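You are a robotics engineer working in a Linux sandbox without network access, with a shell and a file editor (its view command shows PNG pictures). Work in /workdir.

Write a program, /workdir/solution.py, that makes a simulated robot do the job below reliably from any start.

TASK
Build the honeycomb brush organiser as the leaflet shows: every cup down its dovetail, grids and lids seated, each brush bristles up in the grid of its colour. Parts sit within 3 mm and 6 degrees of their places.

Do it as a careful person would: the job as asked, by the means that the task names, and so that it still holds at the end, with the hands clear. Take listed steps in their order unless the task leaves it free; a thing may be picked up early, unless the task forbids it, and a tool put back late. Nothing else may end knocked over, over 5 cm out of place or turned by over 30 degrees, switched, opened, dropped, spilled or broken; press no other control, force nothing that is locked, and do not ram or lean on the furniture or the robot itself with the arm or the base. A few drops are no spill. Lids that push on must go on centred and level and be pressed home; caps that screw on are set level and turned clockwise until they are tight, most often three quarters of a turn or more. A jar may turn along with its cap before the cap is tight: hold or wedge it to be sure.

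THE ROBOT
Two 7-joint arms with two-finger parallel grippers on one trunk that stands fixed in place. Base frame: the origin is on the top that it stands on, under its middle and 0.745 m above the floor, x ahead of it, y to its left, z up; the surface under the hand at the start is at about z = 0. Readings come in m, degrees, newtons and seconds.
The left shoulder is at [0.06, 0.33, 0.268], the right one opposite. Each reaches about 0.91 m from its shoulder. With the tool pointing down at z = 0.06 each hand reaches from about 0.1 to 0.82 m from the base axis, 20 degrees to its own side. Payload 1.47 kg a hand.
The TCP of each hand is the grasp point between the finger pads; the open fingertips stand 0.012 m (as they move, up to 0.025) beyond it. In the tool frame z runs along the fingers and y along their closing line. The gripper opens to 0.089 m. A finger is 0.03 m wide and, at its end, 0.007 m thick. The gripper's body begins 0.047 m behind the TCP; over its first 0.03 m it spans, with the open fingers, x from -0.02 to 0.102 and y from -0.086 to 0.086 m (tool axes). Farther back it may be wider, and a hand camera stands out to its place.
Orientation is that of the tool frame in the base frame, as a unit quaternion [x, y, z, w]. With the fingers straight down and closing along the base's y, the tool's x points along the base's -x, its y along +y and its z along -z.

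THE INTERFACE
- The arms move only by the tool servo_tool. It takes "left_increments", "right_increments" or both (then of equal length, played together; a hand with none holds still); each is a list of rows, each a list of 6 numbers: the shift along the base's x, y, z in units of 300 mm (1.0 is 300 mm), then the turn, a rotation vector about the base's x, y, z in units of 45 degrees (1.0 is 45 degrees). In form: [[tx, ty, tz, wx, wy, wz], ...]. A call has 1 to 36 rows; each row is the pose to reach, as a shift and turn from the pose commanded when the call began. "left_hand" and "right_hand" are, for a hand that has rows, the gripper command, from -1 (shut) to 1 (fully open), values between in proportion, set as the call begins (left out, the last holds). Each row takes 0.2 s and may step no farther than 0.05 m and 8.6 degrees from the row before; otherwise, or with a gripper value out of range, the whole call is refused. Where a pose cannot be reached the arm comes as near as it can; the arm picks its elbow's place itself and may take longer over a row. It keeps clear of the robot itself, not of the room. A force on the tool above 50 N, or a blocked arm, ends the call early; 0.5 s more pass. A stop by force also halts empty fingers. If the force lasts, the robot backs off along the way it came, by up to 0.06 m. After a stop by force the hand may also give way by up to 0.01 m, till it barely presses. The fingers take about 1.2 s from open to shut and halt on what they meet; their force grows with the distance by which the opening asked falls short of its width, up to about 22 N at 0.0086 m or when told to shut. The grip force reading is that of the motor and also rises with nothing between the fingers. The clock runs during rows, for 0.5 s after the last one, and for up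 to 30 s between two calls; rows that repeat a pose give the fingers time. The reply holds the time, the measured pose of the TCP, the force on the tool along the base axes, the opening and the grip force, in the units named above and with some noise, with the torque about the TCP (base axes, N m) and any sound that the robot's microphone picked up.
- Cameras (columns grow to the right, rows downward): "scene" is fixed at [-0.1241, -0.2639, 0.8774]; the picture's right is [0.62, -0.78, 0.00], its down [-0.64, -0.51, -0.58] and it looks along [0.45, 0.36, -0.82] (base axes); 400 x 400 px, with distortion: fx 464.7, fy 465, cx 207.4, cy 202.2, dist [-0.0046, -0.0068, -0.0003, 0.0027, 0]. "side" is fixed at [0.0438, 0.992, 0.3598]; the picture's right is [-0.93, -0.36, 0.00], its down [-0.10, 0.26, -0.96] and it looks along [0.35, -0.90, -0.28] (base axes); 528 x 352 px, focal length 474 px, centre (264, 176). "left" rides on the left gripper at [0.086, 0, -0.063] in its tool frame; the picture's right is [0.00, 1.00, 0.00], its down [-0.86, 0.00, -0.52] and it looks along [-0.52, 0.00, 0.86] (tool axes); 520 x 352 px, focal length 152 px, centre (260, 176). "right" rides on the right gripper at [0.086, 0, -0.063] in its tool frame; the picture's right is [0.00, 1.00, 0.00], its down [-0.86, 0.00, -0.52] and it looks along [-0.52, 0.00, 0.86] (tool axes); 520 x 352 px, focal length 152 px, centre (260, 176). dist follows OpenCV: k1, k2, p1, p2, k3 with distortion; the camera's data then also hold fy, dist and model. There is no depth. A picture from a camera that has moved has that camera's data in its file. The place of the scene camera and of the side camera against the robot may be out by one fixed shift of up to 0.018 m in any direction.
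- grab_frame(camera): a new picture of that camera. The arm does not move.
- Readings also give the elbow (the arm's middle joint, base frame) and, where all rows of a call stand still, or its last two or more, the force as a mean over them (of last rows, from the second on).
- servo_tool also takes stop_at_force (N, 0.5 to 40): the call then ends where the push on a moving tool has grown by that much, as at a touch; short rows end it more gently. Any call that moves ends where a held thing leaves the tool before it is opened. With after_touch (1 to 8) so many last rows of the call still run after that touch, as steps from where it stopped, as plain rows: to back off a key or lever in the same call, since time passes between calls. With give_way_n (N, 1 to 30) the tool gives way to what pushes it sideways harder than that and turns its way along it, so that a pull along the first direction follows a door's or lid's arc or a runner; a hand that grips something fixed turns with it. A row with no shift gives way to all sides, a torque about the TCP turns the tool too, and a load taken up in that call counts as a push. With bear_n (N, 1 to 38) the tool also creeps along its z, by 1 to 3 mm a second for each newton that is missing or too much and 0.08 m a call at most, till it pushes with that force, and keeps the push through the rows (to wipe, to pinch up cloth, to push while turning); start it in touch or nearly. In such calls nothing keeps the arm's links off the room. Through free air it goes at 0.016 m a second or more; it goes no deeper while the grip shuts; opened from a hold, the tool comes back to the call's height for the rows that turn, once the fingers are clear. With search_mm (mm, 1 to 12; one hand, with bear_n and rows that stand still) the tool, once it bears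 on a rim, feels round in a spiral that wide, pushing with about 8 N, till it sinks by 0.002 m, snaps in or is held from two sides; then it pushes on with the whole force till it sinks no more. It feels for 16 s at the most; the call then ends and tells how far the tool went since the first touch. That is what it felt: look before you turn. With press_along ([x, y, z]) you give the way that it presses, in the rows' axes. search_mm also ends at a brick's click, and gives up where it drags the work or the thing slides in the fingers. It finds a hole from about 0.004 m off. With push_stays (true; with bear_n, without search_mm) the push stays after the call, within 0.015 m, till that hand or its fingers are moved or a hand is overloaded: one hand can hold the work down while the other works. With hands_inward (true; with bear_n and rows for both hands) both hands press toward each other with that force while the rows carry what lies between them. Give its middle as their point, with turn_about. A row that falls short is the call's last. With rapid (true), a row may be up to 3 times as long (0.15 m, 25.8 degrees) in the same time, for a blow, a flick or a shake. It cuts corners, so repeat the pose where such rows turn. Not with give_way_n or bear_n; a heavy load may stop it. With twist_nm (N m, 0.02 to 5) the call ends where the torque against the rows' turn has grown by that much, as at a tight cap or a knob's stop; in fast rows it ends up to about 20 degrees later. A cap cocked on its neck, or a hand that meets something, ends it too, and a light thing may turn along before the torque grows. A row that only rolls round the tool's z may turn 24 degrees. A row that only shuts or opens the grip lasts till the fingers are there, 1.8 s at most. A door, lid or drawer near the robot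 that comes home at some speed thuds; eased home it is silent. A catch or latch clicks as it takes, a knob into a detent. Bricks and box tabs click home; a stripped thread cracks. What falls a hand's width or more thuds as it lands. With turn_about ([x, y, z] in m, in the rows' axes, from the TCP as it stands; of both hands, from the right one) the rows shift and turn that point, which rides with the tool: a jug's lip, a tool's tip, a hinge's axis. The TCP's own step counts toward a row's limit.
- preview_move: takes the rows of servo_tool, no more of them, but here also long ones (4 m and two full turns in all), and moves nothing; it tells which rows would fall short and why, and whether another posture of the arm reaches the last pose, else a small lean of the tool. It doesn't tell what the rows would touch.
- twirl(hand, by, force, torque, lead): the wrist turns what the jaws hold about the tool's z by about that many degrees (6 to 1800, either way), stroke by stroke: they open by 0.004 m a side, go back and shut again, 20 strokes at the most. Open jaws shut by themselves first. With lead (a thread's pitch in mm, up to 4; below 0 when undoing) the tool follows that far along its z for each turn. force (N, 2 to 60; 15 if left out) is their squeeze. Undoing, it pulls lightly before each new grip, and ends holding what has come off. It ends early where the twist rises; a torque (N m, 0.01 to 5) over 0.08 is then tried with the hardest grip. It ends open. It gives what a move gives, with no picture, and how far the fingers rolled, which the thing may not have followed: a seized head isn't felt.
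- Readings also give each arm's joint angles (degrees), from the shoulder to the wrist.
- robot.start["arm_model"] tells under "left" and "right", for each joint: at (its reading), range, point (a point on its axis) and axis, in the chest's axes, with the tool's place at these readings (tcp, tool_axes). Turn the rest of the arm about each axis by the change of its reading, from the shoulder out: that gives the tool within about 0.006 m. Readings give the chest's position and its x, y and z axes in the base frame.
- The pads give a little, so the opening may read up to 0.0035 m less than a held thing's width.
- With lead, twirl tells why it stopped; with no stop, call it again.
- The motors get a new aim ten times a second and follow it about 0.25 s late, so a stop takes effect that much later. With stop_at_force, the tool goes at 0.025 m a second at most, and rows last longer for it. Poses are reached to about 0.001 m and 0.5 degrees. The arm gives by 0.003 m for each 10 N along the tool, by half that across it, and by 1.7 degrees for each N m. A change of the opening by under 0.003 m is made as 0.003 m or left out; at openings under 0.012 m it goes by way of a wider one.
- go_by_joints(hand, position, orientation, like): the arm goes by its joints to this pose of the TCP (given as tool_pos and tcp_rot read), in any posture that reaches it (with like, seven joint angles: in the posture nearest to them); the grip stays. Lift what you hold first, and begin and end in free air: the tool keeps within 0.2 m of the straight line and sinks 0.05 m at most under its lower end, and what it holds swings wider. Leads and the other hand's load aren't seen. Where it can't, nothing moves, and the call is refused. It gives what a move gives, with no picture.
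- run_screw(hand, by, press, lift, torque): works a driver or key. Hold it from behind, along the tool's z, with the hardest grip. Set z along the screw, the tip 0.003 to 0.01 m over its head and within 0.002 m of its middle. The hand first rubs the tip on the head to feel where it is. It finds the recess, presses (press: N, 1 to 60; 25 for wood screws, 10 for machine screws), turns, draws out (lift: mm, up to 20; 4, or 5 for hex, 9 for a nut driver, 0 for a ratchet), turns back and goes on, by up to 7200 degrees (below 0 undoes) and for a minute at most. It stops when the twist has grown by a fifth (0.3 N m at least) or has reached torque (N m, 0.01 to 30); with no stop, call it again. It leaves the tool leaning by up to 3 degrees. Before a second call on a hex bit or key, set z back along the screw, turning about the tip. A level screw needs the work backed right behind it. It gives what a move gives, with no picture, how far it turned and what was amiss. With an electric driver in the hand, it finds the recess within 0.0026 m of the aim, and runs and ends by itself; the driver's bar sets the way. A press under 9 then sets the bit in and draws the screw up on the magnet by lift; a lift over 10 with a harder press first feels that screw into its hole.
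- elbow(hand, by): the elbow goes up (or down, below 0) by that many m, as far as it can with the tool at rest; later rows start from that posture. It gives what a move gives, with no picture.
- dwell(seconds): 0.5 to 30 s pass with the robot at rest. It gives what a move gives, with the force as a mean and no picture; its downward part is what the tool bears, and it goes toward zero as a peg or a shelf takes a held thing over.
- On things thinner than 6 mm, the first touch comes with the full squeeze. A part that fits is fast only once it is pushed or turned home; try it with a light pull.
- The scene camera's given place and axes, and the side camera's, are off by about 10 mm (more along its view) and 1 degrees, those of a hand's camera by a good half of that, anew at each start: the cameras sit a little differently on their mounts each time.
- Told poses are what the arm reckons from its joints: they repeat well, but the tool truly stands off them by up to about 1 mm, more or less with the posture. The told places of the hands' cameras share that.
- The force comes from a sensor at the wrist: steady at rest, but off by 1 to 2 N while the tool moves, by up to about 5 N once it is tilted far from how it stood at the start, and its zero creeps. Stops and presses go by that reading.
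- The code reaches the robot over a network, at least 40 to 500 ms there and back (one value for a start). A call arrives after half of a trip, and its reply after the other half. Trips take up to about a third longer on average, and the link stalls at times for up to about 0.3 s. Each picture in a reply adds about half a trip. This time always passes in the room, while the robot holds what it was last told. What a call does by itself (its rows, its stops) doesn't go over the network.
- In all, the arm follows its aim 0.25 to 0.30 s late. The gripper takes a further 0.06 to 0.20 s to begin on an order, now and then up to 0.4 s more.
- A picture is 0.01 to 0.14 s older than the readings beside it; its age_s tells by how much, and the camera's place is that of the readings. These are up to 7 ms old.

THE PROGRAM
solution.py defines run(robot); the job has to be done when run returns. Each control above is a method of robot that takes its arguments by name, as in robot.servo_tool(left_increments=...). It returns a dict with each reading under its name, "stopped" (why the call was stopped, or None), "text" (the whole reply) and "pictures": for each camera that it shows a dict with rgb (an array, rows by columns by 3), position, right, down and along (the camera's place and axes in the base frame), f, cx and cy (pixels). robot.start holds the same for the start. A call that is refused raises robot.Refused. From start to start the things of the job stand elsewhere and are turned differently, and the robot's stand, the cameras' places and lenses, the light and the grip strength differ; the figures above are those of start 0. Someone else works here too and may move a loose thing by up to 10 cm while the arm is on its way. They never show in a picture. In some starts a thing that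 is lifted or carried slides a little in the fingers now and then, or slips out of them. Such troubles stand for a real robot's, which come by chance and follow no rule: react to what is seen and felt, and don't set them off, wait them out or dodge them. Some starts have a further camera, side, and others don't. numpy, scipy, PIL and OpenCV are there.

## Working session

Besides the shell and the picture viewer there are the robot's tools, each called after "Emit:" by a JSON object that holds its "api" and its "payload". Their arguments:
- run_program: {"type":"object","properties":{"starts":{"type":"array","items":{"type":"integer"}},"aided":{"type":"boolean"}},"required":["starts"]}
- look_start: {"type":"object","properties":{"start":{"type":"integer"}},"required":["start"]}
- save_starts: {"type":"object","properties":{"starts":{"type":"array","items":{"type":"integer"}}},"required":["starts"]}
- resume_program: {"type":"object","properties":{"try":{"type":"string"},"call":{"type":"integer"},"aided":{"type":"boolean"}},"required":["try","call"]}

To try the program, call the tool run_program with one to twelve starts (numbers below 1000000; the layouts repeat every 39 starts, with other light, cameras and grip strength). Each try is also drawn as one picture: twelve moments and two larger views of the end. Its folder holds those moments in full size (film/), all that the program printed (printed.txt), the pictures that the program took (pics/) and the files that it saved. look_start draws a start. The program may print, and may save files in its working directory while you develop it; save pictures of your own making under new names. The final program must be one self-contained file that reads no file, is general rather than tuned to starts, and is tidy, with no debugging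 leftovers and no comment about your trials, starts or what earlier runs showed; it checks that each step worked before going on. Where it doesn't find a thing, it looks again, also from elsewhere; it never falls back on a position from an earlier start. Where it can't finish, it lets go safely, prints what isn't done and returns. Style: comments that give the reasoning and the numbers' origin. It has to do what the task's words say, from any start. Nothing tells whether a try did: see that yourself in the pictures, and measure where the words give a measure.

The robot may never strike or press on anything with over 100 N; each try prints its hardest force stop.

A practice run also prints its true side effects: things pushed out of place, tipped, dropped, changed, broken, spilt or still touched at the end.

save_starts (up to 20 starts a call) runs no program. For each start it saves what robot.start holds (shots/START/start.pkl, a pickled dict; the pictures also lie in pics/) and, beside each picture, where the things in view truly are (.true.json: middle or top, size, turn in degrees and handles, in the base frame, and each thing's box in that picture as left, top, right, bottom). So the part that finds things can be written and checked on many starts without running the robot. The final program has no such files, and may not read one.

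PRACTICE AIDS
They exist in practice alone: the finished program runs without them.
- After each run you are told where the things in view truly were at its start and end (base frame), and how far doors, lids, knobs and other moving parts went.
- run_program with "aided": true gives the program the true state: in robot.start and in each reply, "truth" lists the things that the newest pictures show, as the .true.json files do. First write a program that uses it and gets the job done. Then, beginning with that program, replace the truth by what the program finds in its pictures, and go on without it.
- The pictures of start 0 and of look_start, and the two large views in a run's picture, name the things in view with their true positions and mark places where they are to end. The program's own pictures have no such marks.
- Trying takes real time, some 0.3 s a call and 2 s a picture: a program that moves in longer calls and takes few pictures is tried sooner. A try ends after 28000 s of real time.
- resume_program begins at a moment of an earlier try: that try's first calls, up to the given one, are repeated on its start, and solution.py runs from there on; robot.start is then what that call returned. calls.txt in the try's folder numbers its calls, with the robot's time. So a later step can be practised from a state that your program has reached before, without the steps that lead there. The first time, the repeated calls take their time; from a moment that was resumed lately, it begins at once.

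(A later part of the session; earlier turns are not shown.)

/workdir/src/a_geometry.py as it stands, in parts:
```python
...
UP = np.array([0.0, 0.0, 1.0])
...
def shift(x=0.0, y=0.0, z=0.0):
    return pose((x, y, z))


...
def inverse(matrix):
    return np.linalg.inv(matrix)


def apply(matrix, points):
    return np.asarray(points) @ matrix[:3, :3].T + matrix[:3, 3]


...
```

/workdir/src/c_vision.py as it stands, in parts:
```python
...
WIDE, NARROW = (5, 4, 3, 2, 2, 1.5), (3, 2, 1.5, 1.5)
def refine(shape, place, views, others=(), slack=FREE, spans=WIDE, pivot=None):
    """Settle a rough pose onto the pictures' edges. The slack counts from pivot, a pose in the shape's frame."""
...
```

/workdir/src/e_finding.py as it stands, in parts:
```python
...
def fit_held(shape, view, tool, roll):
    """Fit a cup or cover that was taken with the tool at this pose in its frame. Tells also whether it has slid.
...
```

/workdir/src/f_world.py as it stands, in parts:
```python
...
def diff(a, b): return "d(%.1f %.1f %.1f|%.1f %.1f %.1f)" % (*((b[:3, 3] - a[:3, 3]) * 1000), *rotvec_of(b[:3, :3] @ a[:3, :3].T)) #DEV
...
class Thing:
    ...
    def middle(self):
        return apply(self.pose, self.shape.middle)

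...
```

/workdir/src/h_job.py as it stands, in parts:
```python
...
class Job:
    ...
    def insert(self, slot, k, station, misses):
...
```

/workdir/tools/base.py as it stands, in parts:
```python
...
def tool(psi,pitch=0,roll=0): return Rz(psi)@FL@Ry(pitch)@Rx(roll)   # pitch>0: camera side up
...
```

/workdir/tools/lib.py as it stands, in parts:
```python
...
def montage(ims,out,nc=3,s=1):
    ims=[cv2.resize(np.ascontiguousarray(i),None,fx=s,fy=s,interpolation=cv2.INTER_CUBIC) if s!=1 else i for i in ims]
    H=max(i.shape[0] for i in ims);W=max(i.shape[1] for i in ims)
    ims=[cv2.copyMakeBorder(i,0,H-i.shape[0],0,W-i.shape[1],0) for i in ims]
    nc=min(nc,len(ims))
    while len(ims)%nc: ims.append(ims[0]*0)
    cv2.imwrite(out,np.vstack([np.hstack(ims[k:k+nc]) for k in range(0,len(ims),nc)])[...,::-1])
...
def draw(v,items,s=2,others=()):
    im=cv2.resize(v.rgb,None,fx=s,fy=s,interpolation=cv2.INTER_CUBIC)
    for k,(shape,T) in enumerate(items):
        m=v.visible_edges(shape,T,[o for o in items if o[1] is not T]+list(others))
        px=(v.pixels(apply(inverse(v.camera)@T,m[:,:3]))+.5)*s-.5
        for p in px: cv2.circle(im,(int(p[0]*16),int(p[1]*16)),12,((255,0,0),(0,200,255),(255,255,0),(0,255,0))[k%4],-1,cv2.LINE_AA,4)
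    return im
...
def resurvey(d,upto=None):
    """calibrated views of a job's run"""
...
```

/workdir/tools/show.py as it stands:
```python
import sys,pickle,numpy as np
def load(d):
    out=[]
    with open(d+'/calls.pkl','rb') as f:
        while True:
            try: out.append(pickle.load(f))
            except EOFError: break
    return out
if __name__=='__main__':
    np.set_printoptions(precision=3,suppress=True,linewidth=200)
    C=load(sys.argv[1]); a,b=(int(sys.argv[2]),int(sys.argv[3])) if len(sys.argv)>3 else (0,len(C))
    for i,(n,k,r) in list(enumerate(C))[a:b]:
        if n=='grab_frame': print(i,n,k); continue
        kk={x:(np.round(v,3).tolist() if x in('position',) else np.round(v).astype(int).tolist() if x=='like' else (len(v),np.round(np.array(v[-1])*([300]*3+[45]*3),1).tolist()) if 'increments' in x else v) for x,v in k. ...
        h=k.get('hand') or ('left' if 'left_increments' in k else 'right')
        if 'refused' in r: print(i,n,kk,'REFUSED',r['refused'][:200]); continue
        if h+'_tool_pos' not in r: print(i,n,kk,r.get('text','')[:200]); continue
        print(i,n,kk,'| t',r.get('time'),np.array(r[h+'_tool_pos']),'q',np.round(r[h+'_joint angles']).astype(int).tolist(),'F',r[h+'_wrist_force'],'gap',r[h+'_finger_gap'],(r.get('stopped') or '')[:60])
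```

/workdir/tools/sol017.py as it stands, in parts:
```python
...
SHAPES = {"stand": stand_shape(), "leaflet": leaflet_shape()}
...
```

Emit:
{"api": "run_program", "payload": {"starts": [25,4,32,34], "aided": true}}

```text
start 25: the program ran to its end; ended at 910 s after 593 calls; force stops 0; side effects: none; picture: runs/023_start25/film.png
truly, at the start (base frame, m): honeycomb stand middle [0.3, 0.2, 0.036], turned -90.0 degrees; tall hexagon cup middle [0.224, 0.355, 0.054], turned 122.0 degrees; black brush grid middle [0.341, 0.056, 0.019], turned -99.0 degrees; black eye brush middle [0.365, -0.066, 0.088], turned -90.0 degrees; black eye brush middle [0.408, -0.111, 0.088], turned -90.0 degrees; black eye brush middle [0.365, -0.156, 0.088], turned -90.0 degrees; tall hexagon cup middle [0.484, 0.354, 0.044], turned 100.0 degrees; purple brush grid middle [0.317, -0.025, 0.022], turned -90.0 degrees; purple cheek brush middle [0.408, -0.066, 0.088], turned -90.0 degrees; purple cheek brush middle [0.365, -0.111, 0.088], turned -90.0 degrees; purple cheek brush middle [0.408, -0.156, 0.088], turned -90.0 degrees; medium hexagon cup middle [0.198, 0.534, 0.04], turned -176.0 degrees; hexagon lid middle [0.21, 0.03, 0.02], turned 88.0 degrees; medium hexagon cup middle [0.382, 0.475, 0.043], turned -12.0 degrees; hexagon lid middle [0.25, -0.075, 0.022], turned -90.0 degrees; low hexagon cup middle [0.319, 0.581, 0.032], turned 14.0 degrees
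truly, at the end (base frame, m): honeycomb stand middle [0.3, 0.2, 0.036], turned -90.0 degrees; tall hexagon cup middle [0.343, 0.225, 0.058], turned 31.0 degrees; black brush grid middle [0.345, 0.227, 0.109], turned -89.0 degrees; black eye brush middle [0.351, 0.215, 0.096], turned -89.0 degrees; black eye brush middle [0.332, 0.227, 0.096], turned -58.0 degrees; black eye brush middle [0.351, 0.238, 0.096], turned -62.0 degrees; tall hexagon cup middle [0.343, 0.176, 0.058], turned -30.0 degrees; purple brush grid middle [0.345, 0.175, 0.109], turned -90.0 degrees; purple cheek brush middle [0.351, 0.186, 0.096], turned -61.0 degrees; purple cheek brush middle [0.332, 0.174, 0.096], turned -60.0 degrees; purple cheek brush middle [0.351, 0.164, 0.096], turned 151.0 degrees; medium hexagon cup middle [0.301, 0.15, 0.047], turned -88.0 degrees; hexagon lid middle [0.3, 0.254, 0.087], turned 150.0 degrees; medium hexagon cup middle [0.3, 0.25, 0.047], turned 90.0 degrees; hexagon lid middle [0.255, 0.174, 0.065], turned -88.0 degrees; low hexagon cup middle [0.258, 0.175, 0.036], turned -148.0 degrees
 seated? purple brush 0.51 106 d(-0.2 -0.7 1.3|-1.1 0.4 -0.2) home 0.50 d(0.1 0.3 0.0|-0.1 0.1 -0.0)
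902 seated? purple brush 0.49 87 d(0.1 -2.4 2.1|-2.6 0.2 -0.2) home 0.46 d(0.2 0.0 0.0|0.1 -0.0 0.0)
902 seated? purple brush 0.56 103 d(-0.1 0.8 0.6|-0.6 0.4 -0.0) home 0.57 d(-0.0 0.8 0.0|-0.5 0.2 -0.0)
902 seated? black brush 0.53 79 d(0.8 1.8 2.3|1.1 1.6 -0.2) home 0.51 d(0.7 1.5 0.0|0.1 0.2 -0.0)
902 seated? black brush 0.52 85 d(-1.2 0.8 3.1|0.9 -1.4 0.0) home 0.53 d(-1.0 -0.0 0.0|0.5 -0.6 -0.0)
902 seated? black brush 0.52 111 d(0.6 0.7 1.9|-0.5 -1.4 -0.2) home 0.51 d(-0.2 0.7 0.0|-0.2 -0.5 -0.0)
902 seated? purple grid 0.59 294 d(0.2 0.2 -0.3|1.1 0.5 -0.4) home 0.59 d(0.1 0.3 -0.0|0.0 0.0 -0.4)
902 seated? black grid 0.60 280 d(0.1 -1.0 -0.7|-0.1 0.4 1.7) home 0.59 d(0.2 -0.9 -0.0|0.0 0.0 1.0)
902 seated? lid 0.64 244 d(-0.2 -0.2 -1.1|1.0 0.7 0.0) home 0.62 d(0.0 -0.2 -0.0|0.0 -0.0 0.1)
902 seated? lid 0.59 236 d(2.1 -0.2 -0.3|-0.7 -0.4 1.2) home 0.59 d(2.0 -0.1 -0.0|-0.0 -0.0 0.7)
902 seated? lid 0.64 216 d(0.7 -0.1 -0.2|1.5 -2.6 1.9) home 0.61 d(0.6 -0.1 -0.0|0.0 -0.0 0.8)
902 seated? lid 0.62 220 d(1.4 1.3 -0.4|-0.2 -1.2 -0.2) home 0.61 d(1.4 1.2 -0.0|0.0 -0.0 -0.1)
902 seated? low 0.64 72 d(0.9 -0.0 -0.1|-0.4 0.5 2.1) home 0.65 d(1.0 0.0 0.0|-0.0 0.0 1.4)
902 rail after [3, 0, -5, -3, -6, 0] mouth 0
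902 seated? low 0.64 79 d(0.2 0.5 0.7|-1.7 0.5 -1.2) home 0.65 d(0.6 1.3 0.0|0.0 0.0 -0.4)
902 rail after [4, 0, -3, -4, -7, 0] mouth 0
902 seated? medium 0.67 99 d(0.7 0.6 1.5|0.7 -0.8 0.2) home 0.58 d(0.4 0.2 0.0|-0.0 -0.0 0.3)
902 rail after [0, 0, -3, -1, 1, 0] mouth 0
902 seated? medium 0.63 124 d(0.9 0.1 1.6|-0.2 0.6 0.6) home 0.60 d(0.8 -0.2 0.0|0.0 0.0 0.8)
902 rail after [2, 0, -3, -4, -1, 0] mouth 0
902 seated? tall 0.65 124 d(-0.5 0.0 0.7|-0.1 -0.7 0.4) home 0.63 d(-0.6 0.0 0.0|0.0 -0.0 0.1)
902 rail after [0, 0, -1, -1, -1, 0] mouth 0
902 seated? tall 0.60 122 d(-0.6 0.7 1.5|-0.7 0.3 0.4) home 0.58 d(-0.4 1.1 0.0|-0.0 0.0 -0.1)
902 rail after [0, 0, -4, -2, -2, 0] mouth 0
902 travel left (0.205 0.777 0.300 y-146 t180) [-72, -2, 0, 107, 0, 75, 0] 1
Done: all 18 parts are in their places.
VERDICT ta 0.9,0 t0 y0 | ta 0.2,0 t0 y1 | me 1.0,0 t0 y2 | me 0.2,0 t0 y0 | lo 49.9,-0 t0 y62 | lo 1.1,-0 t0 y2 | li 52.5,1 t0 y2 | li 0.9,1 t0 y2 | li 52.4,-22 t0 y2 | li 1.1,0 t0 y0 | bg 1.0,1 t0 y1 | pg 1.7,1 t0 y0 | bb 1.4,0 t0 y0 | bb 1.4,0 t3 y0 | bb 0.9,0 t2 y0 | pb 2.3,0 t0 y0 | pb 1.8,0 t0 y0 | pb 0.8,0 t1 y0
calls 593 sim 910.1 real 1303 cpu 231

start 4: the program ran to its end; ended at 1174 s after 606 calls; force stops 0; side effects: none; picture: runs/023_start4/film.png
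truly, at the start (base frame, m): honeycomb stand middle [0.201, 0.187, 0.036], turned 173.0 degrees; tall hexagon cup middle [0.225, 0.357, 0.046], turned -91.0 degrees; black brush grid middle [0.382, 0.156, 0.014], turned 12.0 degrees; black eye brush middle [0.365, -0.066, 0.088], turned -90.0 degrees; black eye brush middle [0.408, -0.111, 0.088], turned -90.0 degrees; black eye brush middle [0.365, -0.156, 0.088], turned -90.0 degrees; tall hexagon cup middle [0.409, 0.308, 0.024], turned -173.0 degrees; purple brush grid middle [0.317, -0.025, 0.022], turned -90.0 degrees; purple cheek brush middle [0.408, -0.066, 0.088], turned -90.0 degrees; purple cheek brush middle [0.365, -0.111, 0.088], turned -90.0 degrees; purple cheek brush middle [0.408, -0.156, 0.088], turned -90.0 degrees; medium hexagon cup middle [0.228, 0.471, 0.04], turned -170.0 degrees; hexagon lid middle [0.157, 0.03, 0.014], turned 31.0 degrees; medium hexagon cup middle [0.409, 0.519, 0.043], turned 130.0 degrees; hexagon lid middle [0.25, -0.075, 0.022], turned -90.0 degrees; low hexagon cup middle [0.309, 0.589, 0.032], turned -29.0 degrees
truly, at the end (base frame, m): honeycomb stand middle [0.201, 0.187, 0.036], turned 173.0 degrees; tall hexagon cup middle [0.251, 0.179, 0.058], turned -10.0 degrees; black brush grid middle [0.232, 0.228, 0.109], turned 54.0 degrees; black eye brush middle [0.219, 0.223, 0.096], turned -36.0 degrees; black eye brush middle [0.243, 0.221, 0.096], turned -127.0 degrees; black eye brush middle [0.233, 0.241, 0.096], turned -112.0 degrees; tall hexagon cup middle [0.231, 0.226, 0.058], turned 54.0 degrees; purple brush grid middle [0.254, 0.179, 0.109], turned -67.0 degrees; purple cheek brush middle [0.256, 0.192, 0.096], turned -98.0 degrees; purple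 cheek brush middle [0.242, 0.174, 0.096], turned -37.0 degrees; purple cheek brush middle [0.264, 0.17, 0.096], turned 7.0 degrees; medium hexagon cup middle [0.182, 0.234, 0.047], turned 112.0 degrees; hexagon lid middle [0.181, 0.237, 0.087], turned 52.0 degrees; medium hexagon cup middle [0.22, 0.141, 0.047], turned -67.0 degrees; hexagon lid middle [0.149, 0.194, 0.065], turned -67.0 degrees; low hexagon cup middle [0.152, 0.194, 0.036], turned 173.0 degrees
9 0.7|0.9 -0.4 -0.4) home 0.63 d(0.3 0.2 0.0|0.2 0.3 -0.0)
1164 seated? purple brush 0.59 107 d(0.7 0.3 0.3|1.0 0.8 -0.2) home 0.59 d(0.8 -0.0 0.0|0.5 0.5 0.0)
1164 seated? purple brush 0.69 130 d(0.3 -0.1 1.2|-0.2 -0.3 0.0) home 0.67 d(0.1 -0.1 0.0|0.1 -0.2 0.0)
1164 seated? black brush 0.48 90 d(2.4 2.5 -1.3|-0.4 -0.1 -0.3) home 0.63 d(-1.6 1.6 0.0|-0.1 -1.4 0.0)
1164 seated? black brush 0.68 101 d(-0.9 -1.0 1.6|-1.0 -0.3 -0.0) home 0.65 d(-0.7 -0.3 0.0|-0.2 -0.5 0.0)
1164 seated? black brush 0.65 95 d(1.1 1.2 1.9|0.2 -1.5 0.3) home 0.61 d(-0.2 0.5 0.0|-0.3 -0.2 -0.0)
1164 seated? purple grid 0.74 286 d(0.4 -0.2 -0.3|0.6 -0.0 1.3) home 0.73 d(0.4 -0.3 -0.0|0.0 0.0 1.0)
1164 seated? black grid 0.65 259 d(-1.3 0.3 -0.5|0.4 -1.0 1.0) home 0.63 d(-1.0 0.3 -0.0|0.0 -0.0 0.9)
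1164 seated? lid 0.74 187 d(-0.2 1.4 -1.0|0.2 0.0 -0.5) home 0.69 d(0.3 1.3 -0.0|0.0 -0.0 -0.4)
1164 seated? lid 0.76 217 d(0.4 -1.0 -0.8|0.7 0.2 0.1) home 0.72 d(0.6 -1.2 -0.0|0.0 0.0 0.1)
1164 seated? lid 0.77 189 d(0.6 -0.3 -1.1|0.6 -0.4 0.0) home 0.72 d(0.7 -0.3 -0.0|-0.0 -0.0 0.1)
1164 seated? lid 0.70 177 d(-0.2 0.6 -0.7|0.4 -0.3 -0.6) home 0.68 d(-0.0 0.5 -0.0|0.0 0.0 -0.2)
1164 seated? low 0.74 71 d(0.9 -1.1 0.9|0.1 -0.5 1.0) home 0.75 d(1.5 -0.8 0.0|-0.0 -0.0 0.3)
1164 rail after [3, 0, 1, -1, -4, 0] mouth 0
1164 seated? low 0.65 36 d(0.8 -0.2 -2.0|-0.4 1.6 -0.3) home 0.63 d(0.1 1.3 -0.0|0.0 0.0 0.2)
1164 rail after [0, 0, 1, -2, -3, 1] mouth 0
1164 seated? medium 0.70 87 d(1.0 0.7 1.7|-0.4 -0.9 -1.3) home 0.60 d(-0.3 1.3 0.0|-0.0 -0.0 -0.2)
1164 rail after [1, 0, -4, -1, 0, 0] mouth 0
1164 seated? medium 0.73 89 d(0.1 -0.1 0.9|0.1 -0.5 0.6) home 0.73 d(-0.2 0.4 0.0|-0.0 -0.0 0.4)
1164 rail after [0, 0, -3, -2, -5, 0] mouth 0
1164 seated? tall 0.75 129 d(-0.4 -0.0 -0.4|0.3 -0.5 0.4) home 0.73 d(-0.7 0.0 0.0|0.0 -0.0 0.2)
1164 rail after [0, 0, -3, -4, 0, 0] mouth 0
1164 seated? tall 0.73 144 d(0.3 -1.2 0.2|-0.2 -0.2 -2.2) home 0.72 d(0.3 -1.0 0.0|-0.0 -0.0 -2.0)
1164 rail after [1, 0, -3, -4, -6, 0] mouth 0
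1164 travel left (0.205 0.777 0.300 y-146 t180) [-72, -2, 0, 107, 0, 75, 0] 2
Done: all 18 parts are in their places.
VERDICT ta 2.0,0 t0 y-3 | ta 0.8,0 t0 y1 | me 0.5,0 t0 y0 | me 1.2,0 t0 y-1 | lo 1.0,-0 t0 y0 | lo 50.5,-0 t0 y-60 | li 0.7,1 t0 y0 | li 53.2,1 t0 y0 | li 91.6,-22 t0 y0 | li 1.5,0 t0 y-1 | bg 1.5,1 t0 y1 | pg 1.6,1 t0 y0 | bb 0.5,0 t1 y0 | bb 1.9,0 t0 y0 | bb 2.1,0 t2 y0 | pb 2.7,0 t0 y0 | pb 1.8,0 t2 y0 | pb 1.5,0 t0 y0
calls 603 sim 1174.0 real 1465 cpu 146

start 32: the program ran to its end; ended at 1171 s after 856 calls; force stops 0; side effects: none; picture: runs/023_start32/film.png
truly, at the start (base frame, m): honeycomb stand middle [0.403, 0.211, 0.036], turned 92.0 degrees; tall hexagon cup middle [0.308, 0.356, 0.054], turned 83.0 degrees; black brush grid middle [0.389, 0.047, 0.022], turned -168.0 degrees; black eye brush middle [0.358, -0.063, 0.088], turned -86.0 degrees; black eye brush middle [0.403, -0.106, 0.088], turned -86.0 degrees; black eye brush middle [0.363, -0.153, 0.088], turned -86.0 degrees; tall hexagon cup middle [0.4, 0.381, 0.054], turned 155.0 degrees; purple brush grid middle [0.307, -0.026, 0.022], turned -86.0 degrees; purple cheek brush middle [0.4, -0.061, 0.088], turned -86.0 degrees; purple cheek brush middle [0.36, -0.108, 0.088], turned -86.0 degrees; purple cheek brush middle [0.406, -0.15, 0.088], turned -86.0 degrees; medium hexagon cup middle [0.274, 0.461, 0.043], turned 8.0 degrees; hexagon lid middle [0.222, 0.015, 0.022], turned -159.0 degrees; medium hexagon cup middle [0.38, 0.476, 0.043], turned -172.0 degrees; hexagon lid middle [0.243, -0.08, 0.022], turned -86.0 degrees; low hexagon cup middle [0.298, 0.57, 0.032], turned 93.0 degrees
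truly, at the end (base frame, m): honeycomb stand middle [0.404, 0.211, 0.036], turned 92.0 degrees; tall hexagon cup middle [0.447, 0.238, 0.058], turned 31.0 degrees; black brush grid middle [0.45, 0.239, 0.109], turned -87.0 degrees; black eye brush middle [0.457, 0.228, 0.096], turned -9.0 degrees; black eye brush middle [0.455, 0.251, 0.096], turned -44.0 degrees; black eye brush middle [0.437, 0.238, 0.096], turned -37.0 degrees; tall hexagon cup middle [0.449, 0.188, 0.058], turned -27.0 degrees; purple brush grid middle [0.451, 0.187, 0.109], turned -87.0 degrees; purple cheek brush middle [0.458, 0.176, 0.096], turned -9.0 degrees; purple cheek brush middle [0.457, 0.198, 0.096], turned -69.0 degrees; purple cheek brush middle [0.439, 0.186, 0.096], turned 36.0 degrees; medium hexagon cup middle [0.407, 0.161, 0.047], turned -85.0 degrees; hexagon lid middle [0.404, 0.265, 0.087], turned -90.0 degrees; medium hexagon cup middle [0.403, 0.262, 0.047], turned 89.0 degrees; hexagon lid middle [0.359, 0.185, 0.065], turned -28.0 degrees; low hexagon cup middle [0.361, 0.236, 0.036], turned 150.0 degrees
2 -0.7 0.0) home 0.49 d(-0.3 -0.7 0.0|0.6 -0.1 -0.0)
1162 seated? purple brush 0.52 85 d(-0.9 -1.7 0.6|-0.9 0.0 0.1) home 0.50 d(-0.7 -1.8 0.0|-0.5 -0.4 -0.0)
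1162 seated? purple brush 0.50 102 d(0.0 0.2 2.6|1.2 -0.9 0.0) home 0.50 d(-0.2 -0.5 0.0|0.4 -0.4 0.0)
1162 seated? black brush 0.50 120 d(0.8 -0.4 2.6|-0.3 1.3 -0.0) home 0.48 d(1.6 -0.6 -0.0|-0.3 0.7 -0.0)
1162 seated? black brush 0.49 118 d(0.5 0.4 3.2|0.1 -0.7 -0.3) home 0.48 d(1.0 0.1 0.0|-0.4 -0.7 -0.0)
1162 seated? black brush 0.41 84 d(1.7 0.2 2.5|-0.1 -1.1 0.2) home 0.49 d(-0.0 -0.6 0.0|0.3 -0.0 0.0)
1162 seated? purple grid 0.57 287 d(-0.9 -2.6 -0.3|-0.1 0.6 0.7) home 0.57 d(-0.8 -2.4 -0.0|-0.0 0.0 0.1)
1162 seated? black grid 0.59 259 d(0.2 -1.4 -0.8|-1.9 0.5 1.5) home 0.55 d(0.2 -1.3 -0.0|-0.0 0.0 0.9)
1162 seated? lid 0.56 249 d(1.3 -0.2 -0.6|-0.4 -1.3 -1.0) home 0.55 d(1.2 0.1 -0.0|-0.0 -0.0 -0.1)
1162 seated? lid 0.51 258 d(-0.4 -1.7 -0.4|0.5 -0.9 2.2) home 0.51 d(-0.4 -1.9 0.0|0.0 -0.0 1.0)
1162 seated? lid 0.59 240 d(-3.4 1.5 -1.4|0.9 -0.2 -1.8) home 0.55 d(-2.8 1.4 -0.0|-0.0 0.0 -0.2)
1162 seated? lid 0.57 239 d(1.1 1.2 -1.7|-0.2 -1.4 0.2) home 0.55 d(0.8 1.5 -0.0|0.0 -0.0 -0.0)
1162 seated? low 0.52 71 d(1.3 1.1 -0.4|-0.8 -0.1 -0.5) home 0.67 d(-1.2 2.7 -0.0|-0.0 -0.0 -1.2)
1162 rail after [3, 0, -3, -6, -4, 0] mouth 0
1162 seated? low 0.55 63 d(0.2 1.2 -1.0|2.2 0.6 -1.4) home 0.56 d(0.3 0.3 -0.0|0.0 0.0 -0.6)
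1162 rail after [3, 0, 3, -3, -4, 0] mouth 0
1162 seated? medium 0.61 110 d(1.9 1.5 0.3|1.3 -1.0 -2.7) home 0.60 d(2.3 0.2 -0.0|0.0 -0.0 -0.9)
1162 rail after [0, 0, -2, -2, 0, 0] mouth 0
1162 seated? medium 0.51 165 d(1.6 -1.2 1.9|-2.8 -0.5 1.5) home 0.57 d(0.8 -0.4 0.0|-0.0 0.0 1.5)
1162 rail after [0, 0, -1, 0, 1, 0] mouth 0
1162 seated? tall 0.55 96 d(0.7 -0.7 0.7|1.2 0.7 -0.1) home 0.52 d(1.3 -1.2 0.0|0.0 0.0 0.2)
1162 rail after [0, 0, -1, -2, 0, 0] mouth 0
1162 seated? tall 0.56 135 d(0.6 -0.3 1.3|0.8 -1.1 -0.4) home 0.58 d(0.3 -0.2 0.0|-0.0 0.0 -0.1)
1162 rail after [0, 0, -3, 2, 0, 0] mouth 0
1162 travel left (0.205 0.777 0.300 y-146 t180) [-72, -2, 0, 107, 0, 75, 0] 2
Done: all 18 parts are in their places.
VERDICT ta 1.1,0 t0 y1 | ta 1.0,0 t0 y-1 | me 1.3,0 t0 y3 | me 1.4,0 t0 y-3 | lo 1.9,-0 t0 y-2 | lo 51.4,-0 t0 y-62 | li 50.9,1 t0 y0 | li 2.0,1 t0 y-0 | li 54.0,-22 t0 y0 | li 2.2,0 t0 y-2 | bg 1.1,1 t0 y1 | pg 0.9,1 t0 y1 | bb 1.2,0 t1 y0 | bb 0.4,0 t0 y0 | bb 1.4,0 t0 y0 | pb 1.0,0 t1 y0 | pb 0.3,0 t2 y0 | pb 1.4,0 t1 y0
calls 855 sim 1171.2 real 1729 cpu 240

start 34: the program ran to its end; ended at 758 s after 532 calls; force stops 0; side effects: none; picture: runs/023_start34/film.png
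truly, at the start (base frame, m): honeycomb stand middle [0.338, 0.148, 0.036], turned -156.0 degrees; tall hexagon cup middle [0.265, 0.327, 0.054], turned -54.0 degrees; black brush grid middle [0.393, -0.029, 0.022], turned 10.0 degrees; black eye brush middle [0.365, -0.116, 0.088], turned -90.0 degrees; black eye brush middle [0.408, -0.161, 0.088], turned -90.0 degrees; black eye brush middle [0.365, -0.206, 0.088], turned -90.0 degrees; tall hexagon cup middle [0.434, 0.324, 0.052], turned 16.0 degrees; purple brush grid middle [0.317, -0.075, 0.022], turned -90.0 degrees; purple cheek brush middle [0.408, -0.116, 0.088], turned -90.0 degrees; purple cheek brush middle [0.365, -0.161, 0.088], turned -90.0 degrees; purple cheek brush middle [0.408, -0.206, 0.088], turned -90.0 degrees; medium hexagon cup middle [0.244, 0.431, 0.043], turned 124.0 degrees; hexagon lid middle [0.237, -0.023, 0.022], turned 84.0 degrees; medium hexagon cup middle [0.374, 0.426, 0.043], turned 177.0 degrees; hexagon lid middle [0.25, -0.125, 0.022], turned -90.0 degrees; low hexagon cup middle [0.223, 0.538, 0.032], turned -9.0 degrees
truly, at the end (base frame, m): honeycomb stand middle [0.338, 0.148, 0.036], turned -156.0 degrees; tall hexagon cup middle [0.378, 0.118, 0.058], turned -37.0 degrees; black brush grid middle [0.386, 0.168, 0.109], turned 23.0 degrees; black eye brush middle [0.373, 0.169, 0.096], turned -67.0 degrees; black eye brush middle [0.393, 0.178, 0.096], turned -77.0 degrees; black eye brush middle [0.392, 0.156, 0.096], turned -48.0 degrees; tall hexagon cup middle [0.384, 0.167, 0.058], turned 23.0 degrees; purple brush grid middle [0.38, 0.116, 0.109], turned -97.0 degrees; purple cheek brush middle [0.386, 0.104, 0.096], turned 143.0 degrees; purple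 cheek brush middle [0.367, 0.118, 0.096], turned -52.0 degrees; purple cheek brush middle [0.389, 0.127, 0.096], turned -51.0 degrees; medium hexagon cup middle [0.344, 0.197, 0.047], turned 83.0 degrees; hexagon lid middle [0.291, 0.126, 0.065], turned 84.0 degrees; medium hexagon cup middle [0.333, 0.098, 0.047], turned -95.0 degrees; hexagon lid middle [0.296, 0.18, 0.065], turned -37.0 degrees; low hexagon cup middle [0.293, 0.127, 0.036], turned -155.0 degrees
51 seated? purple brush 0.69 114 d(0.4 0.4 0.7|0.8 -0.2 0.0) home 0.69 d(0.2 -0.1 0.0|0.4 0.0 -0.0)
751 seated? purple brush 0.64 94 d(1.0 -0.2 1.5|-0.5 0.2 -0.1) home 0.59 d(0.5 -0.0 0.0|-0.1 0.5 0.0)
751 seated? purple brush 0.67 112 d(1.1 0.9 0.9|0.8 0.5 -0.0) home 0.65 d(1.4 0.4 0.0|0.1 0.5 -0.0)
751 seated? black brush 0.64 82 d(-0.2 0.3 2.2|0.2 0.5 -0.0) home 0.62 d(-0.1 0.0 0.0|0.1 0.4 0.0)
751 seated? black brush 0.66 83 d(-1.1 0.8 1.8|0.6 0.3 -0.0) home 0.61 d(-0.5 0.0 0.0|0.2 -0.1 -0.0)
751 seated? black brush 0.58 111 d(-0.8 2.8 1.6|1.6 0.5 -0.3) home 0.62 d(-0.1 0.4 0.0|0.3 -0.1 0.0)
751 seated? purple grid 0.73 306 d(0.4 0.7 -0.5|-0.1 0.1 -0.1) home 0.71 d(0.3 0.6 -0.0|0.0 0.0 0.2)
751 seated? black grid 0.68 299 d(-0.1 -0.2 -0.7|1.5 0.3 0.1) home 0.66 d(-0.1 -0.2 -0.0|0.0 -0.0 0.1)
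751 seated? lid 0.77 259 d(0.5 -0.2 -0.9|0.9 0.3 -0.7) home 0.73 d(0.5 -0.2 -0.0|0.0 -0.0 -0.4)
751 seated? lid 0.78 243 d(1.6 0.4 -0.9|0.4 0.1 0.2) home 0.74 d(1.5 0.5 -0.0|0.0 -0.0 0.5)
751 seated? lid 0.77 218 d(0.4 -0.1 -0.8|0.6 -0.6 0.8) home 0.75 d(0.5 -0.2 -0.0|-0.0 -0.0 0.5)
751 seated? lid 0.73 231 d(0.3 0.4 -0.7|-0.0 -1.1 0.9) home 0.71 d(0.5 0.3 -0.0|0.0 -0.0 0.2)
751 seated? low 0.78 84 d(0.7 -0.4 0.7|0.5 0.8 1.2) home 0.76 d(1.4 -0.5 0.0|0.0 -0.0 0.1)
751 rail after [2, 0, -1, -3, -5, 0] mouth 0
751 seated? low 0.71 98 d(0.0 0.8 1.4|-0.3 0.7 -0.1) home 0.69 d(0.4 0.9 0.0|-0.0 0.0 -0.4)
751 rail after [3, 0, 0, -4, -3, 0] mouth 0
751 seated? medium 0.77 154 d(0.9 0.4 2.3|0.6 -0.7 -0.4) home 0.67 d(0.3 0.0 0.0|-0.0 -0.0 -0.8)
751 rail after [2, 0, -2, 3, 2, 0] mouth 0
751 seated? medium 0.72 121 d(0.4 0.4 1.2|-0.6 0.6 0.8) home 0.69 d(0.3 0.4 0.0|0.0 0.0 0.3)
751 rail after [2, 0, -2, -1, -1, 0] mouth 0
751 seated? tall 0.74 151 d(0.5 -0.6 0.6|0.8 -0.7 -0.2) home 0.70 d(0.3 -0.7 0.0|0.0 -0.0 -0.2)
751 rail after [0, 0, -2, 0, 2, 0] mouth 0
751 seated? tall 0.75 164 d(-0.6 -0.3 2.3|-0.4 0.3 -0.6) home 0.70 d(-0.8 -0.3 -0.0|0.0 -0.0 -0.4)
751 rail after [0, 0, -5, -3, 1, 0] mouth 0
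751 travel left (0.205 0.777 0.300 y-146 t180) [-72, -2, 0, 107, 0, 75, 0] 1
Done: all 18 parts are in their places.
VERDICT ta 0.8,0 t0 y-1 | ta 1.4,0 t0 y-1 | me 0.5,0 t0 y1 | me 1.0,0 t0 y-1 | lo 50.5,-0 t0 y61 | lo 0.9,-0 t0 y1 | li 1.2,1 t0 y-1 | li 1.4,1 t0 y-0 | li 51.5,-22 t0 y0 | li 51.8,-22 t0 y-1 | bg 1.6,1 t0 y-1 | pg 1.2,1 t0 y-1 | bb 1.6,0 t0 y0 | bb 2.4,0 t0 y0 | bb 1.9,0 t0 y0 | pb 0.9,0 t0 y0 | pb 0.7,0 t0 y0 | pb 0.8,0 t0 y0
calls 532 sim 757.7 real 986 cpu 80
```

```bash
cd /workdir && for s in 25 4 32 34; do echo "== $s"; grep -E "Setback|slipped|SHOVE|put down|STOP|REFUSED|CRASH|SOUND" runs/023_start$s/printed.txt | cut -c1-130 | uniq -c | head -30; done; cat tools/brief.sh
```

```text
== 25
      1 184 put down tall (0.432 0.302 0.000 y-135 t0)
      1 Setback: the medium is not where it was.
== 4
      1    STOP 127 servo_tool stopped in row 6 (left hand): the held thing left the tool; the commanded pose is now the measured one
      1 Setback: the left hand was stopped on its way.
      1 The part has slipped out of the fingers.
      3    REFUSED go_by_joints it found no way there; nothing moved
      1 Setback: the left arm cannot swing there: it found no way there; nothing moved.
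== 32
      1 Setback: the medium is not where it was.
      1    STOP 271 servo_tool stopped in row 7 (left hand): the held thing left the tool; the commanded pose is now the measured one
      1 Setback: the left hand was stopped on its way.
      1 The part has slipped out of the fingers.
      1 443 put down low (0.370 0.643 0.000 y-90 t0)
      2 Setback: the black grid does not go down into its place.
      1 Setback: the black grid does not find its way in.
      2 Setback: the part or its place has shifted.
      1    REFUSED go_by_joints it found no way there; nothing moved
== 34
#!/bin/bash
# brief.sh dir : one line per part + setbacks
grep -E "Setback|PICK|search|put down|SOUND|STOP|slid|missing|slipped|entry [0-9]|Not done|ABORT|calls |seated\?" $1/printed.txt | sed -E 's/world stand.*missing/world missing/; s/ grasp \([^y]*/ g(/; s/ to \(.*//' | cut -c1-${2:-120}
```

```bash
cd /workdir && awk '/PICK black grid/{p=1} /PICK purple grid|PICK lid|PICK black brush/{if(p&&n++>0||p)exit} p' runs/023_start32/printed.txt | grep -v "travel\|free" | cut -c1-150 | head -90
```

```text
600 PICK black grid (0.389 0.047 0.007 y-168 t2) left grasp (-0.000 -0.000 0.039 y120 t0) cost 0.0 0.0 0.3  to (0.447 0.240 0.095 y-89 t0)
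602 sight black grid 0.73 54 like 1.00 d(1.7 -0.6 -1.0|-1.8 -0.9 0.4)
605 sight black grid 0.49 69 like 0.78 d(0.6 -0.1 1.1|-2.1 -3.4 0.5)
608 down d(-0.4 -0.4 -0.0|0.1 0.1 -0.1) [ 0.2 -0.3  0.1]
610 grip 0.0120 [ 0.6 -0.6 -0.2]
615 slid
615 held black grid d(-4.9 1.4 0.2|-0.3 -2.3 -0.3) TRUE(4.0 -0.5 -2.1 t4/2.3)
615 hub 0.62 5 d(-1.0 -0.7 0.0|-0.0 0.0 0.0)
615 whole 0.45 196 d(-0.5 -1.6 -0.0|0.0 0.0 0.0)
615 base 0.57 61 d(0.2 -0.4 -0.0|0.0 -0.0 0.8) TRUE(2.2 -0.4 0.0 t0/0.0)
616 held black grid d(-0.0 0.1 -0.1|-0.1 -0.5 0.2) TRUE(3.7 -0.3 -1.4 t2/0.6)
616 hub 0.60 5 d(0.0 0.3 0.0|0.0 -0.0 -0.0)
616 whole 0.44 186 d(-0.2 0.8 0.0|-0.0 -0.0 -0.0)
616 base 0.57 57 d(0.1 0.6 0.0|0.0 -0.0 0.2) TRUE(1.8 0.1 0.1 t0/0.0)
621 entry [0. 0. 0.] d(0.4 0.5 0.4|0.0 0.1 0.0) [ 0.1 -0.4 -0.5]
623 lower 5 d(0.9 0.4 7.5|-0.1 0.0 0.0) [ 0.3 -0.9  0.2]
624 lower 10 d(1.1 0.7 6.8|0.1 -0.1 0.0) [ 0.2 -0.9 -0.4]
627 entry [1.5 1.  0. ] d(1.9 1.1 0.7|0.1 -0.1 0.0) [ 0.1 -0.6 -0.5]
629 lower 5 d(1.6 1.4 6.8|-0.0 -0.1 0.0) [ 0.  -0.9  0. ]
630 lower 10 d(1.7 1.7 6.6|-0.0 -0.1 0.0) [ 0.1 -0.7  0.1]
633 entry [-1.6  0.8  0. ] d(-1.7 1.0 -0.6|0.1 -0.1 0.0) [ 0.1 -0.6 -0.7]
635 lower 5 d(-1.0 1.1 6.6|-0.0 -0.1 0.0) [ 0.4 -1.3  0.4]
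636 lower 10 d(-1.5 1.1 6.1|-0.1 -0.0 0.1) [ 0.5 -0.7  0.1]
638 entry [ 0.1 -1.8  0. ] d(0.1 -1.9 0.2|-0.1 -0.0 0.1) [ 0.1 -0.6 -0.5]
640 lower 5 d(0.6 -1.8 5.2|-0.1 0.0 0.0) [ 0.2 -0.5  0.4]
641 lower 12 d(0.6 -1.9 5.1|-0.1 -0.3 -0.1) [-0.3 -0.6  0.6]
642 lower 25 d(0.9 -2.2 4.6|-0.0 -0.6 -0.4) [-8.1  1.4 15.7]
Setback: the black grid does not go down into its place.
645 held black grid d(-0.5 0.4 0.0|-0.1 1.0 -1.2) TRUE(4.6 -1.2 -2.3 t2/1.7)
645 hub 0.66 5 d(-0.0 -0.1 -0.0|-0.0 -0.0 0.0)
645 whole 0.44 197 d(-0.1 -0.0 -0.0|0.0 -0.0 -0.0)
645 base 0.59 58 d(0.1 -0.6 -0.0|-0.0 0.0 -0.1) TRUE(2.0 -0.4 0.1 t0/0.0)
646 held black grid d(-0.5 0.3 0.0|0.0 1.1 -1.7) TRUE(4.7 -0.4 -2.4 t1/0.1)
646 hub 0.63 5 d(-0.4 0.5 0.0|0.0 0.0 -0.0)
646 whole 0.42 186 d(-0.2 0.8 -0.0|0.0 0.0 -0.0)
646 base 0.49 55 d(-1.6 -2.4 -0.0|0.0 0.0 -0.4) TRUE(4.6 -1.7 0.1 t0/0.0)
648 held black grid d(-0.4 0.2 -0.0|0.0 1.2 -1.2) TRUE(4.3 -0.3 -2.6 t1/0.2)
648 hub 0.62 5 d(-0.3 0.5 0.0|0.0 0.0 0.0)
648 whole 0.44 195 d(-0.0 0.7 -0.0|0.0 0.0 0.0)
648 base 0.56 59 d(1.6 2.6 0.0|-0.0 -0.0 0.8) TRUE(1.9 -0.3 0.0 t0/0.0)
649 held black grid d(-0.6 0.3 -0.1|-0.1 1.1 -1.1) TRUE(4.3 -0.8 -2.9 t1/0.0)
649 hub 0.61 5 d(-0.4 0.6 0.0|0.0 0.0 -0.0)
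649 whole 0.41 185 d(-0.1 0.4 -0.0|0.0 -0.0 -0.0)
649 base 0.52 56 d(-0.1 0.1 -0.0|-0.0 0.0 -0.0) TRUE(1.9 -0.1 0.0 t0/0.0)
654 entry [0. 0. 0.] d(-0.6 0.1 -0.1|-0.1 0.0 -0.1) [ 0.3 -0.6 -0.3]
655 lower 5 d(0.6 -0.5 6.2|-0.2 -0.1 -0.1) [ 0.  -1.1  0.4]
657 lower 10 d(0.7 -0.5 6.1|-0.2 -0.1 -0.1) [ 0.4 -0.9  0.5]
660 entry [1.5 1.  0. ] d(1.2 0.3 0.2|-0.1 0.0 -0.2) [ 0.2 -0.6 -0.6]
661 lower 5 d(1.8 0.2 6.2|-0.1 0.0 -0.2) [ 0.  -0.6  0. ]
662 lower 10 d(2.2 0.1 6.3|-0.1 0.0 -0.2) [ 0.2 -0.7  0.1]
666 entry [-1.6  0.8  0. ] d(-1.1 0.4 0.8|-0.1 0.0 0.3) [ 0.  -0.5 -0.8]
667 lower 5 d(-0.9 0.3 5.9|-0.1 0.0 0.3) [ 0.1 -0.8  0.6]
668 lower 12 d(-0.7 0.2 5.9|0.0 0.2 0.3) [-0.5 -0.8  0.8]
670 lower 25 d(-0.0 -0.1 6.0|0.4 0.2 0.1) [-8.8  0.8 18.3]
Setback: the black grid does not go down into its place.
674 held black grid d(-0.5 0.4 -0.1|-0.0 1.4 -1.0) TRUE(4.4 -1.3 -2.1 t1/0.3)
674 hub 0.64 5 d(-0.0 0.2 0.0|0.0 0.0 -0.0)
674 whole 0.46 194 d(0.4 -0.1 -0.0|-0.0 -0.0 -0.0)
674 base 0.63 60 d(0.4 -0.3 -0.0|0.0 0.0 -0.2) TRUE(1.8 -0.6 0.0 t0/0.0)
676 held black grid d(-0.5 0.0 -0.1|0.1 1.8 -0.7) TRUE(4.7 -0.6 -2.3 t1/0.7)
676 hub 0.64 5 d(-0.5 0.5 0.0|0.0 0.0 0.0)
676 whole 0.45 192 d(-0.2 0.4 0.0|-0.0 0.0 -0.0)
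676 base 0.55 57 d(-0.2 -0.0 -0.0|-0.0 -0.0 -0.2) TRUE(1.9 -0.6 0.0 t0/0.0)
679 entry [0. 0. 0.] d(0.2 -0.0 0.3|-0.5 0.2 -0.1) [ 0.3 -0.5 -0.5]
680 lower 5 d(0.6 -0.8 6.3|-0.3 0.1 -0.1) [-0.1 -0.5  0.5]
682 lower 10 d(0.9 -0.5 6.2|-0.4 -0.3 0.0) [ 0.  -0.7  0.1]
685 entry [1.5 1.  0. ] d(1.8 1.3 0.3|0.2 -0.0 -0.1) [ 0.  -0.9 -0.6]
686 lower 5 d(2.3 1.0 6.3|0.2 -0.0 -0.1) [ 0.  -0.7  0.4]
688 lower 10 d(2.2 0.8 6.4|0.2 -0.0 0.0) [ 0.1 -0.8  0.4]
691 entry [-1.6  0.8  0. ] d(-1.6 1.8 -0.6|0.2 -0.0 -0.1) [ 0.3 -0.7 -0.6]
692 lower 5 d(-1.1 1.5 6.6|0.0 0.1 -0.1) [ 0.3 -0.8 -0.2]
694 lower 10 d(-0.7 1.6 6.5|0.2 -0.0 -0.1) [ 0.3 -1.   0.2]
697 entry [ 0.1 -1.8  0. ] d(0.6 -1.7 -0.8|-0.3 -0.1 0.4) [ 0.2 -0.5 -0.6]
698 lower 5 d(1.0 -2.0 6.2|-0.4 -0.2 0.4) [ 0.2 -0.7  0.3]
700 lower 10 d(0.5 -1.7 6.1|-0.3 -0.6 0.4) [ 0.  -0.7  0.6]
703 entry [-0.1  1.8  0. ] d(0.3 2.1 0.9|0.1 -0.3 -0.1) [ 0.2 -0.9 -0.6]
704 lower 5 d(1.0 1.6 6.5|0.1 -0.3 -0.1) [ 0.2 -0.7  0. ]
706 lower 10 d(0.9 1.7 6.5|0.1 -0.3 -0.1) [ 0.2 -0.9  0.5]
709 entry [-1.5 -1.   0. ] d(-1.7 -0.7 0.6|0.1 -0.3 0.0) [ 0.3 -0.6 -0.5]
710 lower 5 d(-1.4 -0.4 6.3|0.1 -0.3 0.0) [-0.2 -0.7  0.4]
711 lower 10 d(-1.2 -0.3 6.3|0.1 -0.3 0.0) [ 0.3 -0.8  0.6]
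715 entry [ 1.6 -0.8  0. ] d(2.2 -0.5 -0.5|-0.1 0.1 0.0) [ 0.1 -0.6 -0.5]
716 lower 5 d(2.8 -0.5 6.5|-0.3 -0.3 -0.1) [ 0.3 -0.8  0.3]
717 lower 10 d(2.9 -0.6 6.5|-0.1 -0.3 -0.1) [ 0.  -0.6  0.2]
Setback: the black grid does not find its way in.
721 held black grid d(-0.7 0.3 -0.3|-0.1 1.1 -1.3) TRUE(4.3 -0.7 -2.9 t1/0.5)
721 hub 0.60 5 d(0.1 0.3 -0.0|-0.0 -0.0 -0.0)
721 whole 0.44 192 d(0.1 0.4 0.0|0.0 -0.0 -0.0)
721 base 0.54 59 d(0.2 -0.2 -0.0|0.0 0.0 -0.1) TRUE(2.8 -0.3 0.0 t0/0.0)
723 held black grid d(-0.4 0.3 -0.2|0.0 1.9 -0.8) TRUE(4.5 -1.1 -2.0 t1/0.5)
```

```bash
cd /workdir && awk '$1>=610 && $1<=616' runs/023_start32/printed.txt | cut -c1-150; awk '/^723 held/{p=1} /PICK purple grid|PICK lid|PICK black brush/{if(p)exit} p' runs/023_start32/printed.txt | grep -v "travel\|hub\|whole" | cut -c1-130 | head -50; cat tools/held.py
```

```text
610 grip 0.0120 [ 0.6 -0.6 -0.2]
613 travel left (0.447 0.240 0.169 y146 t180) [13, -9, 0, 137, 0, 52, 45] 1
615   free 0.53 > 0.63 42 d(-4.0 1.3 0.2|-0.3 -2.3 -0.3)
615 slid
615 held black grid d(-4.9 1.4 0.2|-0.3 -2.3 -0.3) TRUE(4.0 -0.5 -2.1 t4/2.3)
615 hub 0.62 5 d(-1.0 -0.7 0.0|-0.0 0.0 0.0)
615 whole 0.45 196 d(-0.5 -1.6 -0.0|0.0 0.0 0.0)
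615 base 0.57 61 d(0.2 -0.4 -0.0|0.0 -0.0 0.8) TRUE(2.2 -0.4 0.0 t0/0.0)
616   free 0.66 > 0.66 42 d(0.2 0.1 -0.1|-0.1 -0.6 0.2)
616 held black grid d(-0.0 0.1 -0.1|-0.1 -0.5 0.2) TRUE(3.7 -0.3 -1.4 t2/0.6)
616 hub 0.60 5 d(0.0 0.3 0.0|0.0 -0.0 -0.0)
616 whole 0.44 186 d(-0.2 0.8 0.0|-0.0 -0.0 -0.0)
616 base 0.57 57 d(0.1 0.6 0.0|0.0 -0.0 0.2) TRUE(1.8 0.1 0.1 t0/0.0)
723 held black grid d(-0.4 0.3 -0.2|0.0 1.9 -0.8) TRUE(4.5 -1.1 -2.0 t1/0.5)
723 base 0.50 57 d(0.1 -0.1 0.0|-0.0 0.0 0.0) TRUE(2.8 -0.5 0.0 t0/0.0)
727 entry [0. 0. 0.] d(0.0 0.3 0.0|0.1 0.2 -0.0) [ 0.2 -0.6 -0.4]
728 lower 5 d(0.8 0.1 6.7|0.1 0.2 0.1) [ 0.2 -0.9  0.4]
729 lower 10 d(0.6 -0.1 6.6|0.2 -0.0 0.1) [ 0.5 -0.9  0.5]
733 entry [1.5 0.9 0. ] d(1.3 0.8 0.3|0.2 -0.0 -0.4) [ 0.3 -0.7 -0.5]
734 lower 5 d(2.1 0.8 6.5|0.2 -0.0 -0.4) [ 0.3 -1.1  0.4]
735 lower 10 d(2.2 0.5 6.5|0.2 -0.0 -0.3) [ 0.1 -0.7  0.7]
738 entry [-1.6  0.9  0. ] d(-2.0 0.8 0.4|0.1 -0.1 0.2) [ 0.4 -0.9 -0.1]
740 lower 5 d(-1.4 0.6 6.5|0.1 -0.1 0.1) [ 0.1 -1.1  0.2]
741 lower 10 d(-1.1 0.6 6.4|0.2 -0.0 0.1) [-0.4 -1.1  0.4]
743 entry [ 0.1 -1.8  0. ] d(0.2 -1.9 0.1|-0.0 0.4 -0.4) [ 0.1 -0.5 -0.5]
745 lower 5 d(0.2 -2.0 -2.0|-0.1 0.3 -0.4) [-0.1 -1.   1.4]
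746 lower 12 d(0.2 -2.0 -2.1|-0.1 0.3 -0.4) [-0.5 -0.9  2.5]
750 seated? black grid 0.54 66 d(1.0 -0.5 1.2|-4.2 1.9 0.7) home 0.67 d(1.1 0.6 -0.0|0.0 0.0 0.8)
from lib import *
d=sys.argv[1]; ts=list(map(float,sys.argv[2:]))
C,A,V,stand=resurvey(d)
ims=[]
for t in ts:
    v=min(V,key=lambda v:abs(v.t-t)); ims.append(v.rgb[10:290,190:330])
montage(ims,'v/a.png',4,3)
```

```bash
cd /workdir && cat > /tmp/t21.py <<'EOF'
import sys; sys.path.insert(0,'/workdir/tools')
from lib import *
d='runs/023_start32'; C,A,V,stand=resurvey(d)
v=[v for v in V if C[v.n][2].get('snap',{}).get('held')=='black grid'][0]; sn=C[v.n][2]['snap']
sh=SHAPES['black grid']; exp=v.tool@inverse(sn['taken']); fit,slid=fit_held(sh,v,sn['taken'],5)
f0=refine(sh, exp, [v], (), (1.7, 0.7, 0.7, 0.7, 1.5, 5), WIDE, sn['taken']@shift(z=.015))
t=[t for t in C[v.n][2]['truth'] if 'black brush grid' in t['name']][0]; print(t['centre'],apply(exp,UP*sh.middle[2]),t['tilt'],diff(exp,f0.pose),diff(exp,fit.pose),v.tool[:3,0])
cr=lambda im:im[80*5:230*5,200*5:320*5]
montage([cr(draw(v,[],5)),cr(draw(v,[(sh,f0.pose)],5)),cr(draw(v,[(sh,fit.pose)],5))],'v/a.png',3)
EOF
./py /tmp/t21.py
```

```text
0   free 0.53 > 0.64 43 d(-3.9 1.3 0.3|-0.3 -2.2 -0.2)
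[0.447, 0.24, 0.145] [0.447 0.241 0.143] 4 d(-0.9 -0.5 0.1|-0.7 1.0 0.7) d(-3.4 -3.8 -0.3|-1.4 1.8 0.2) [0.854 0.521 0.   ]
```

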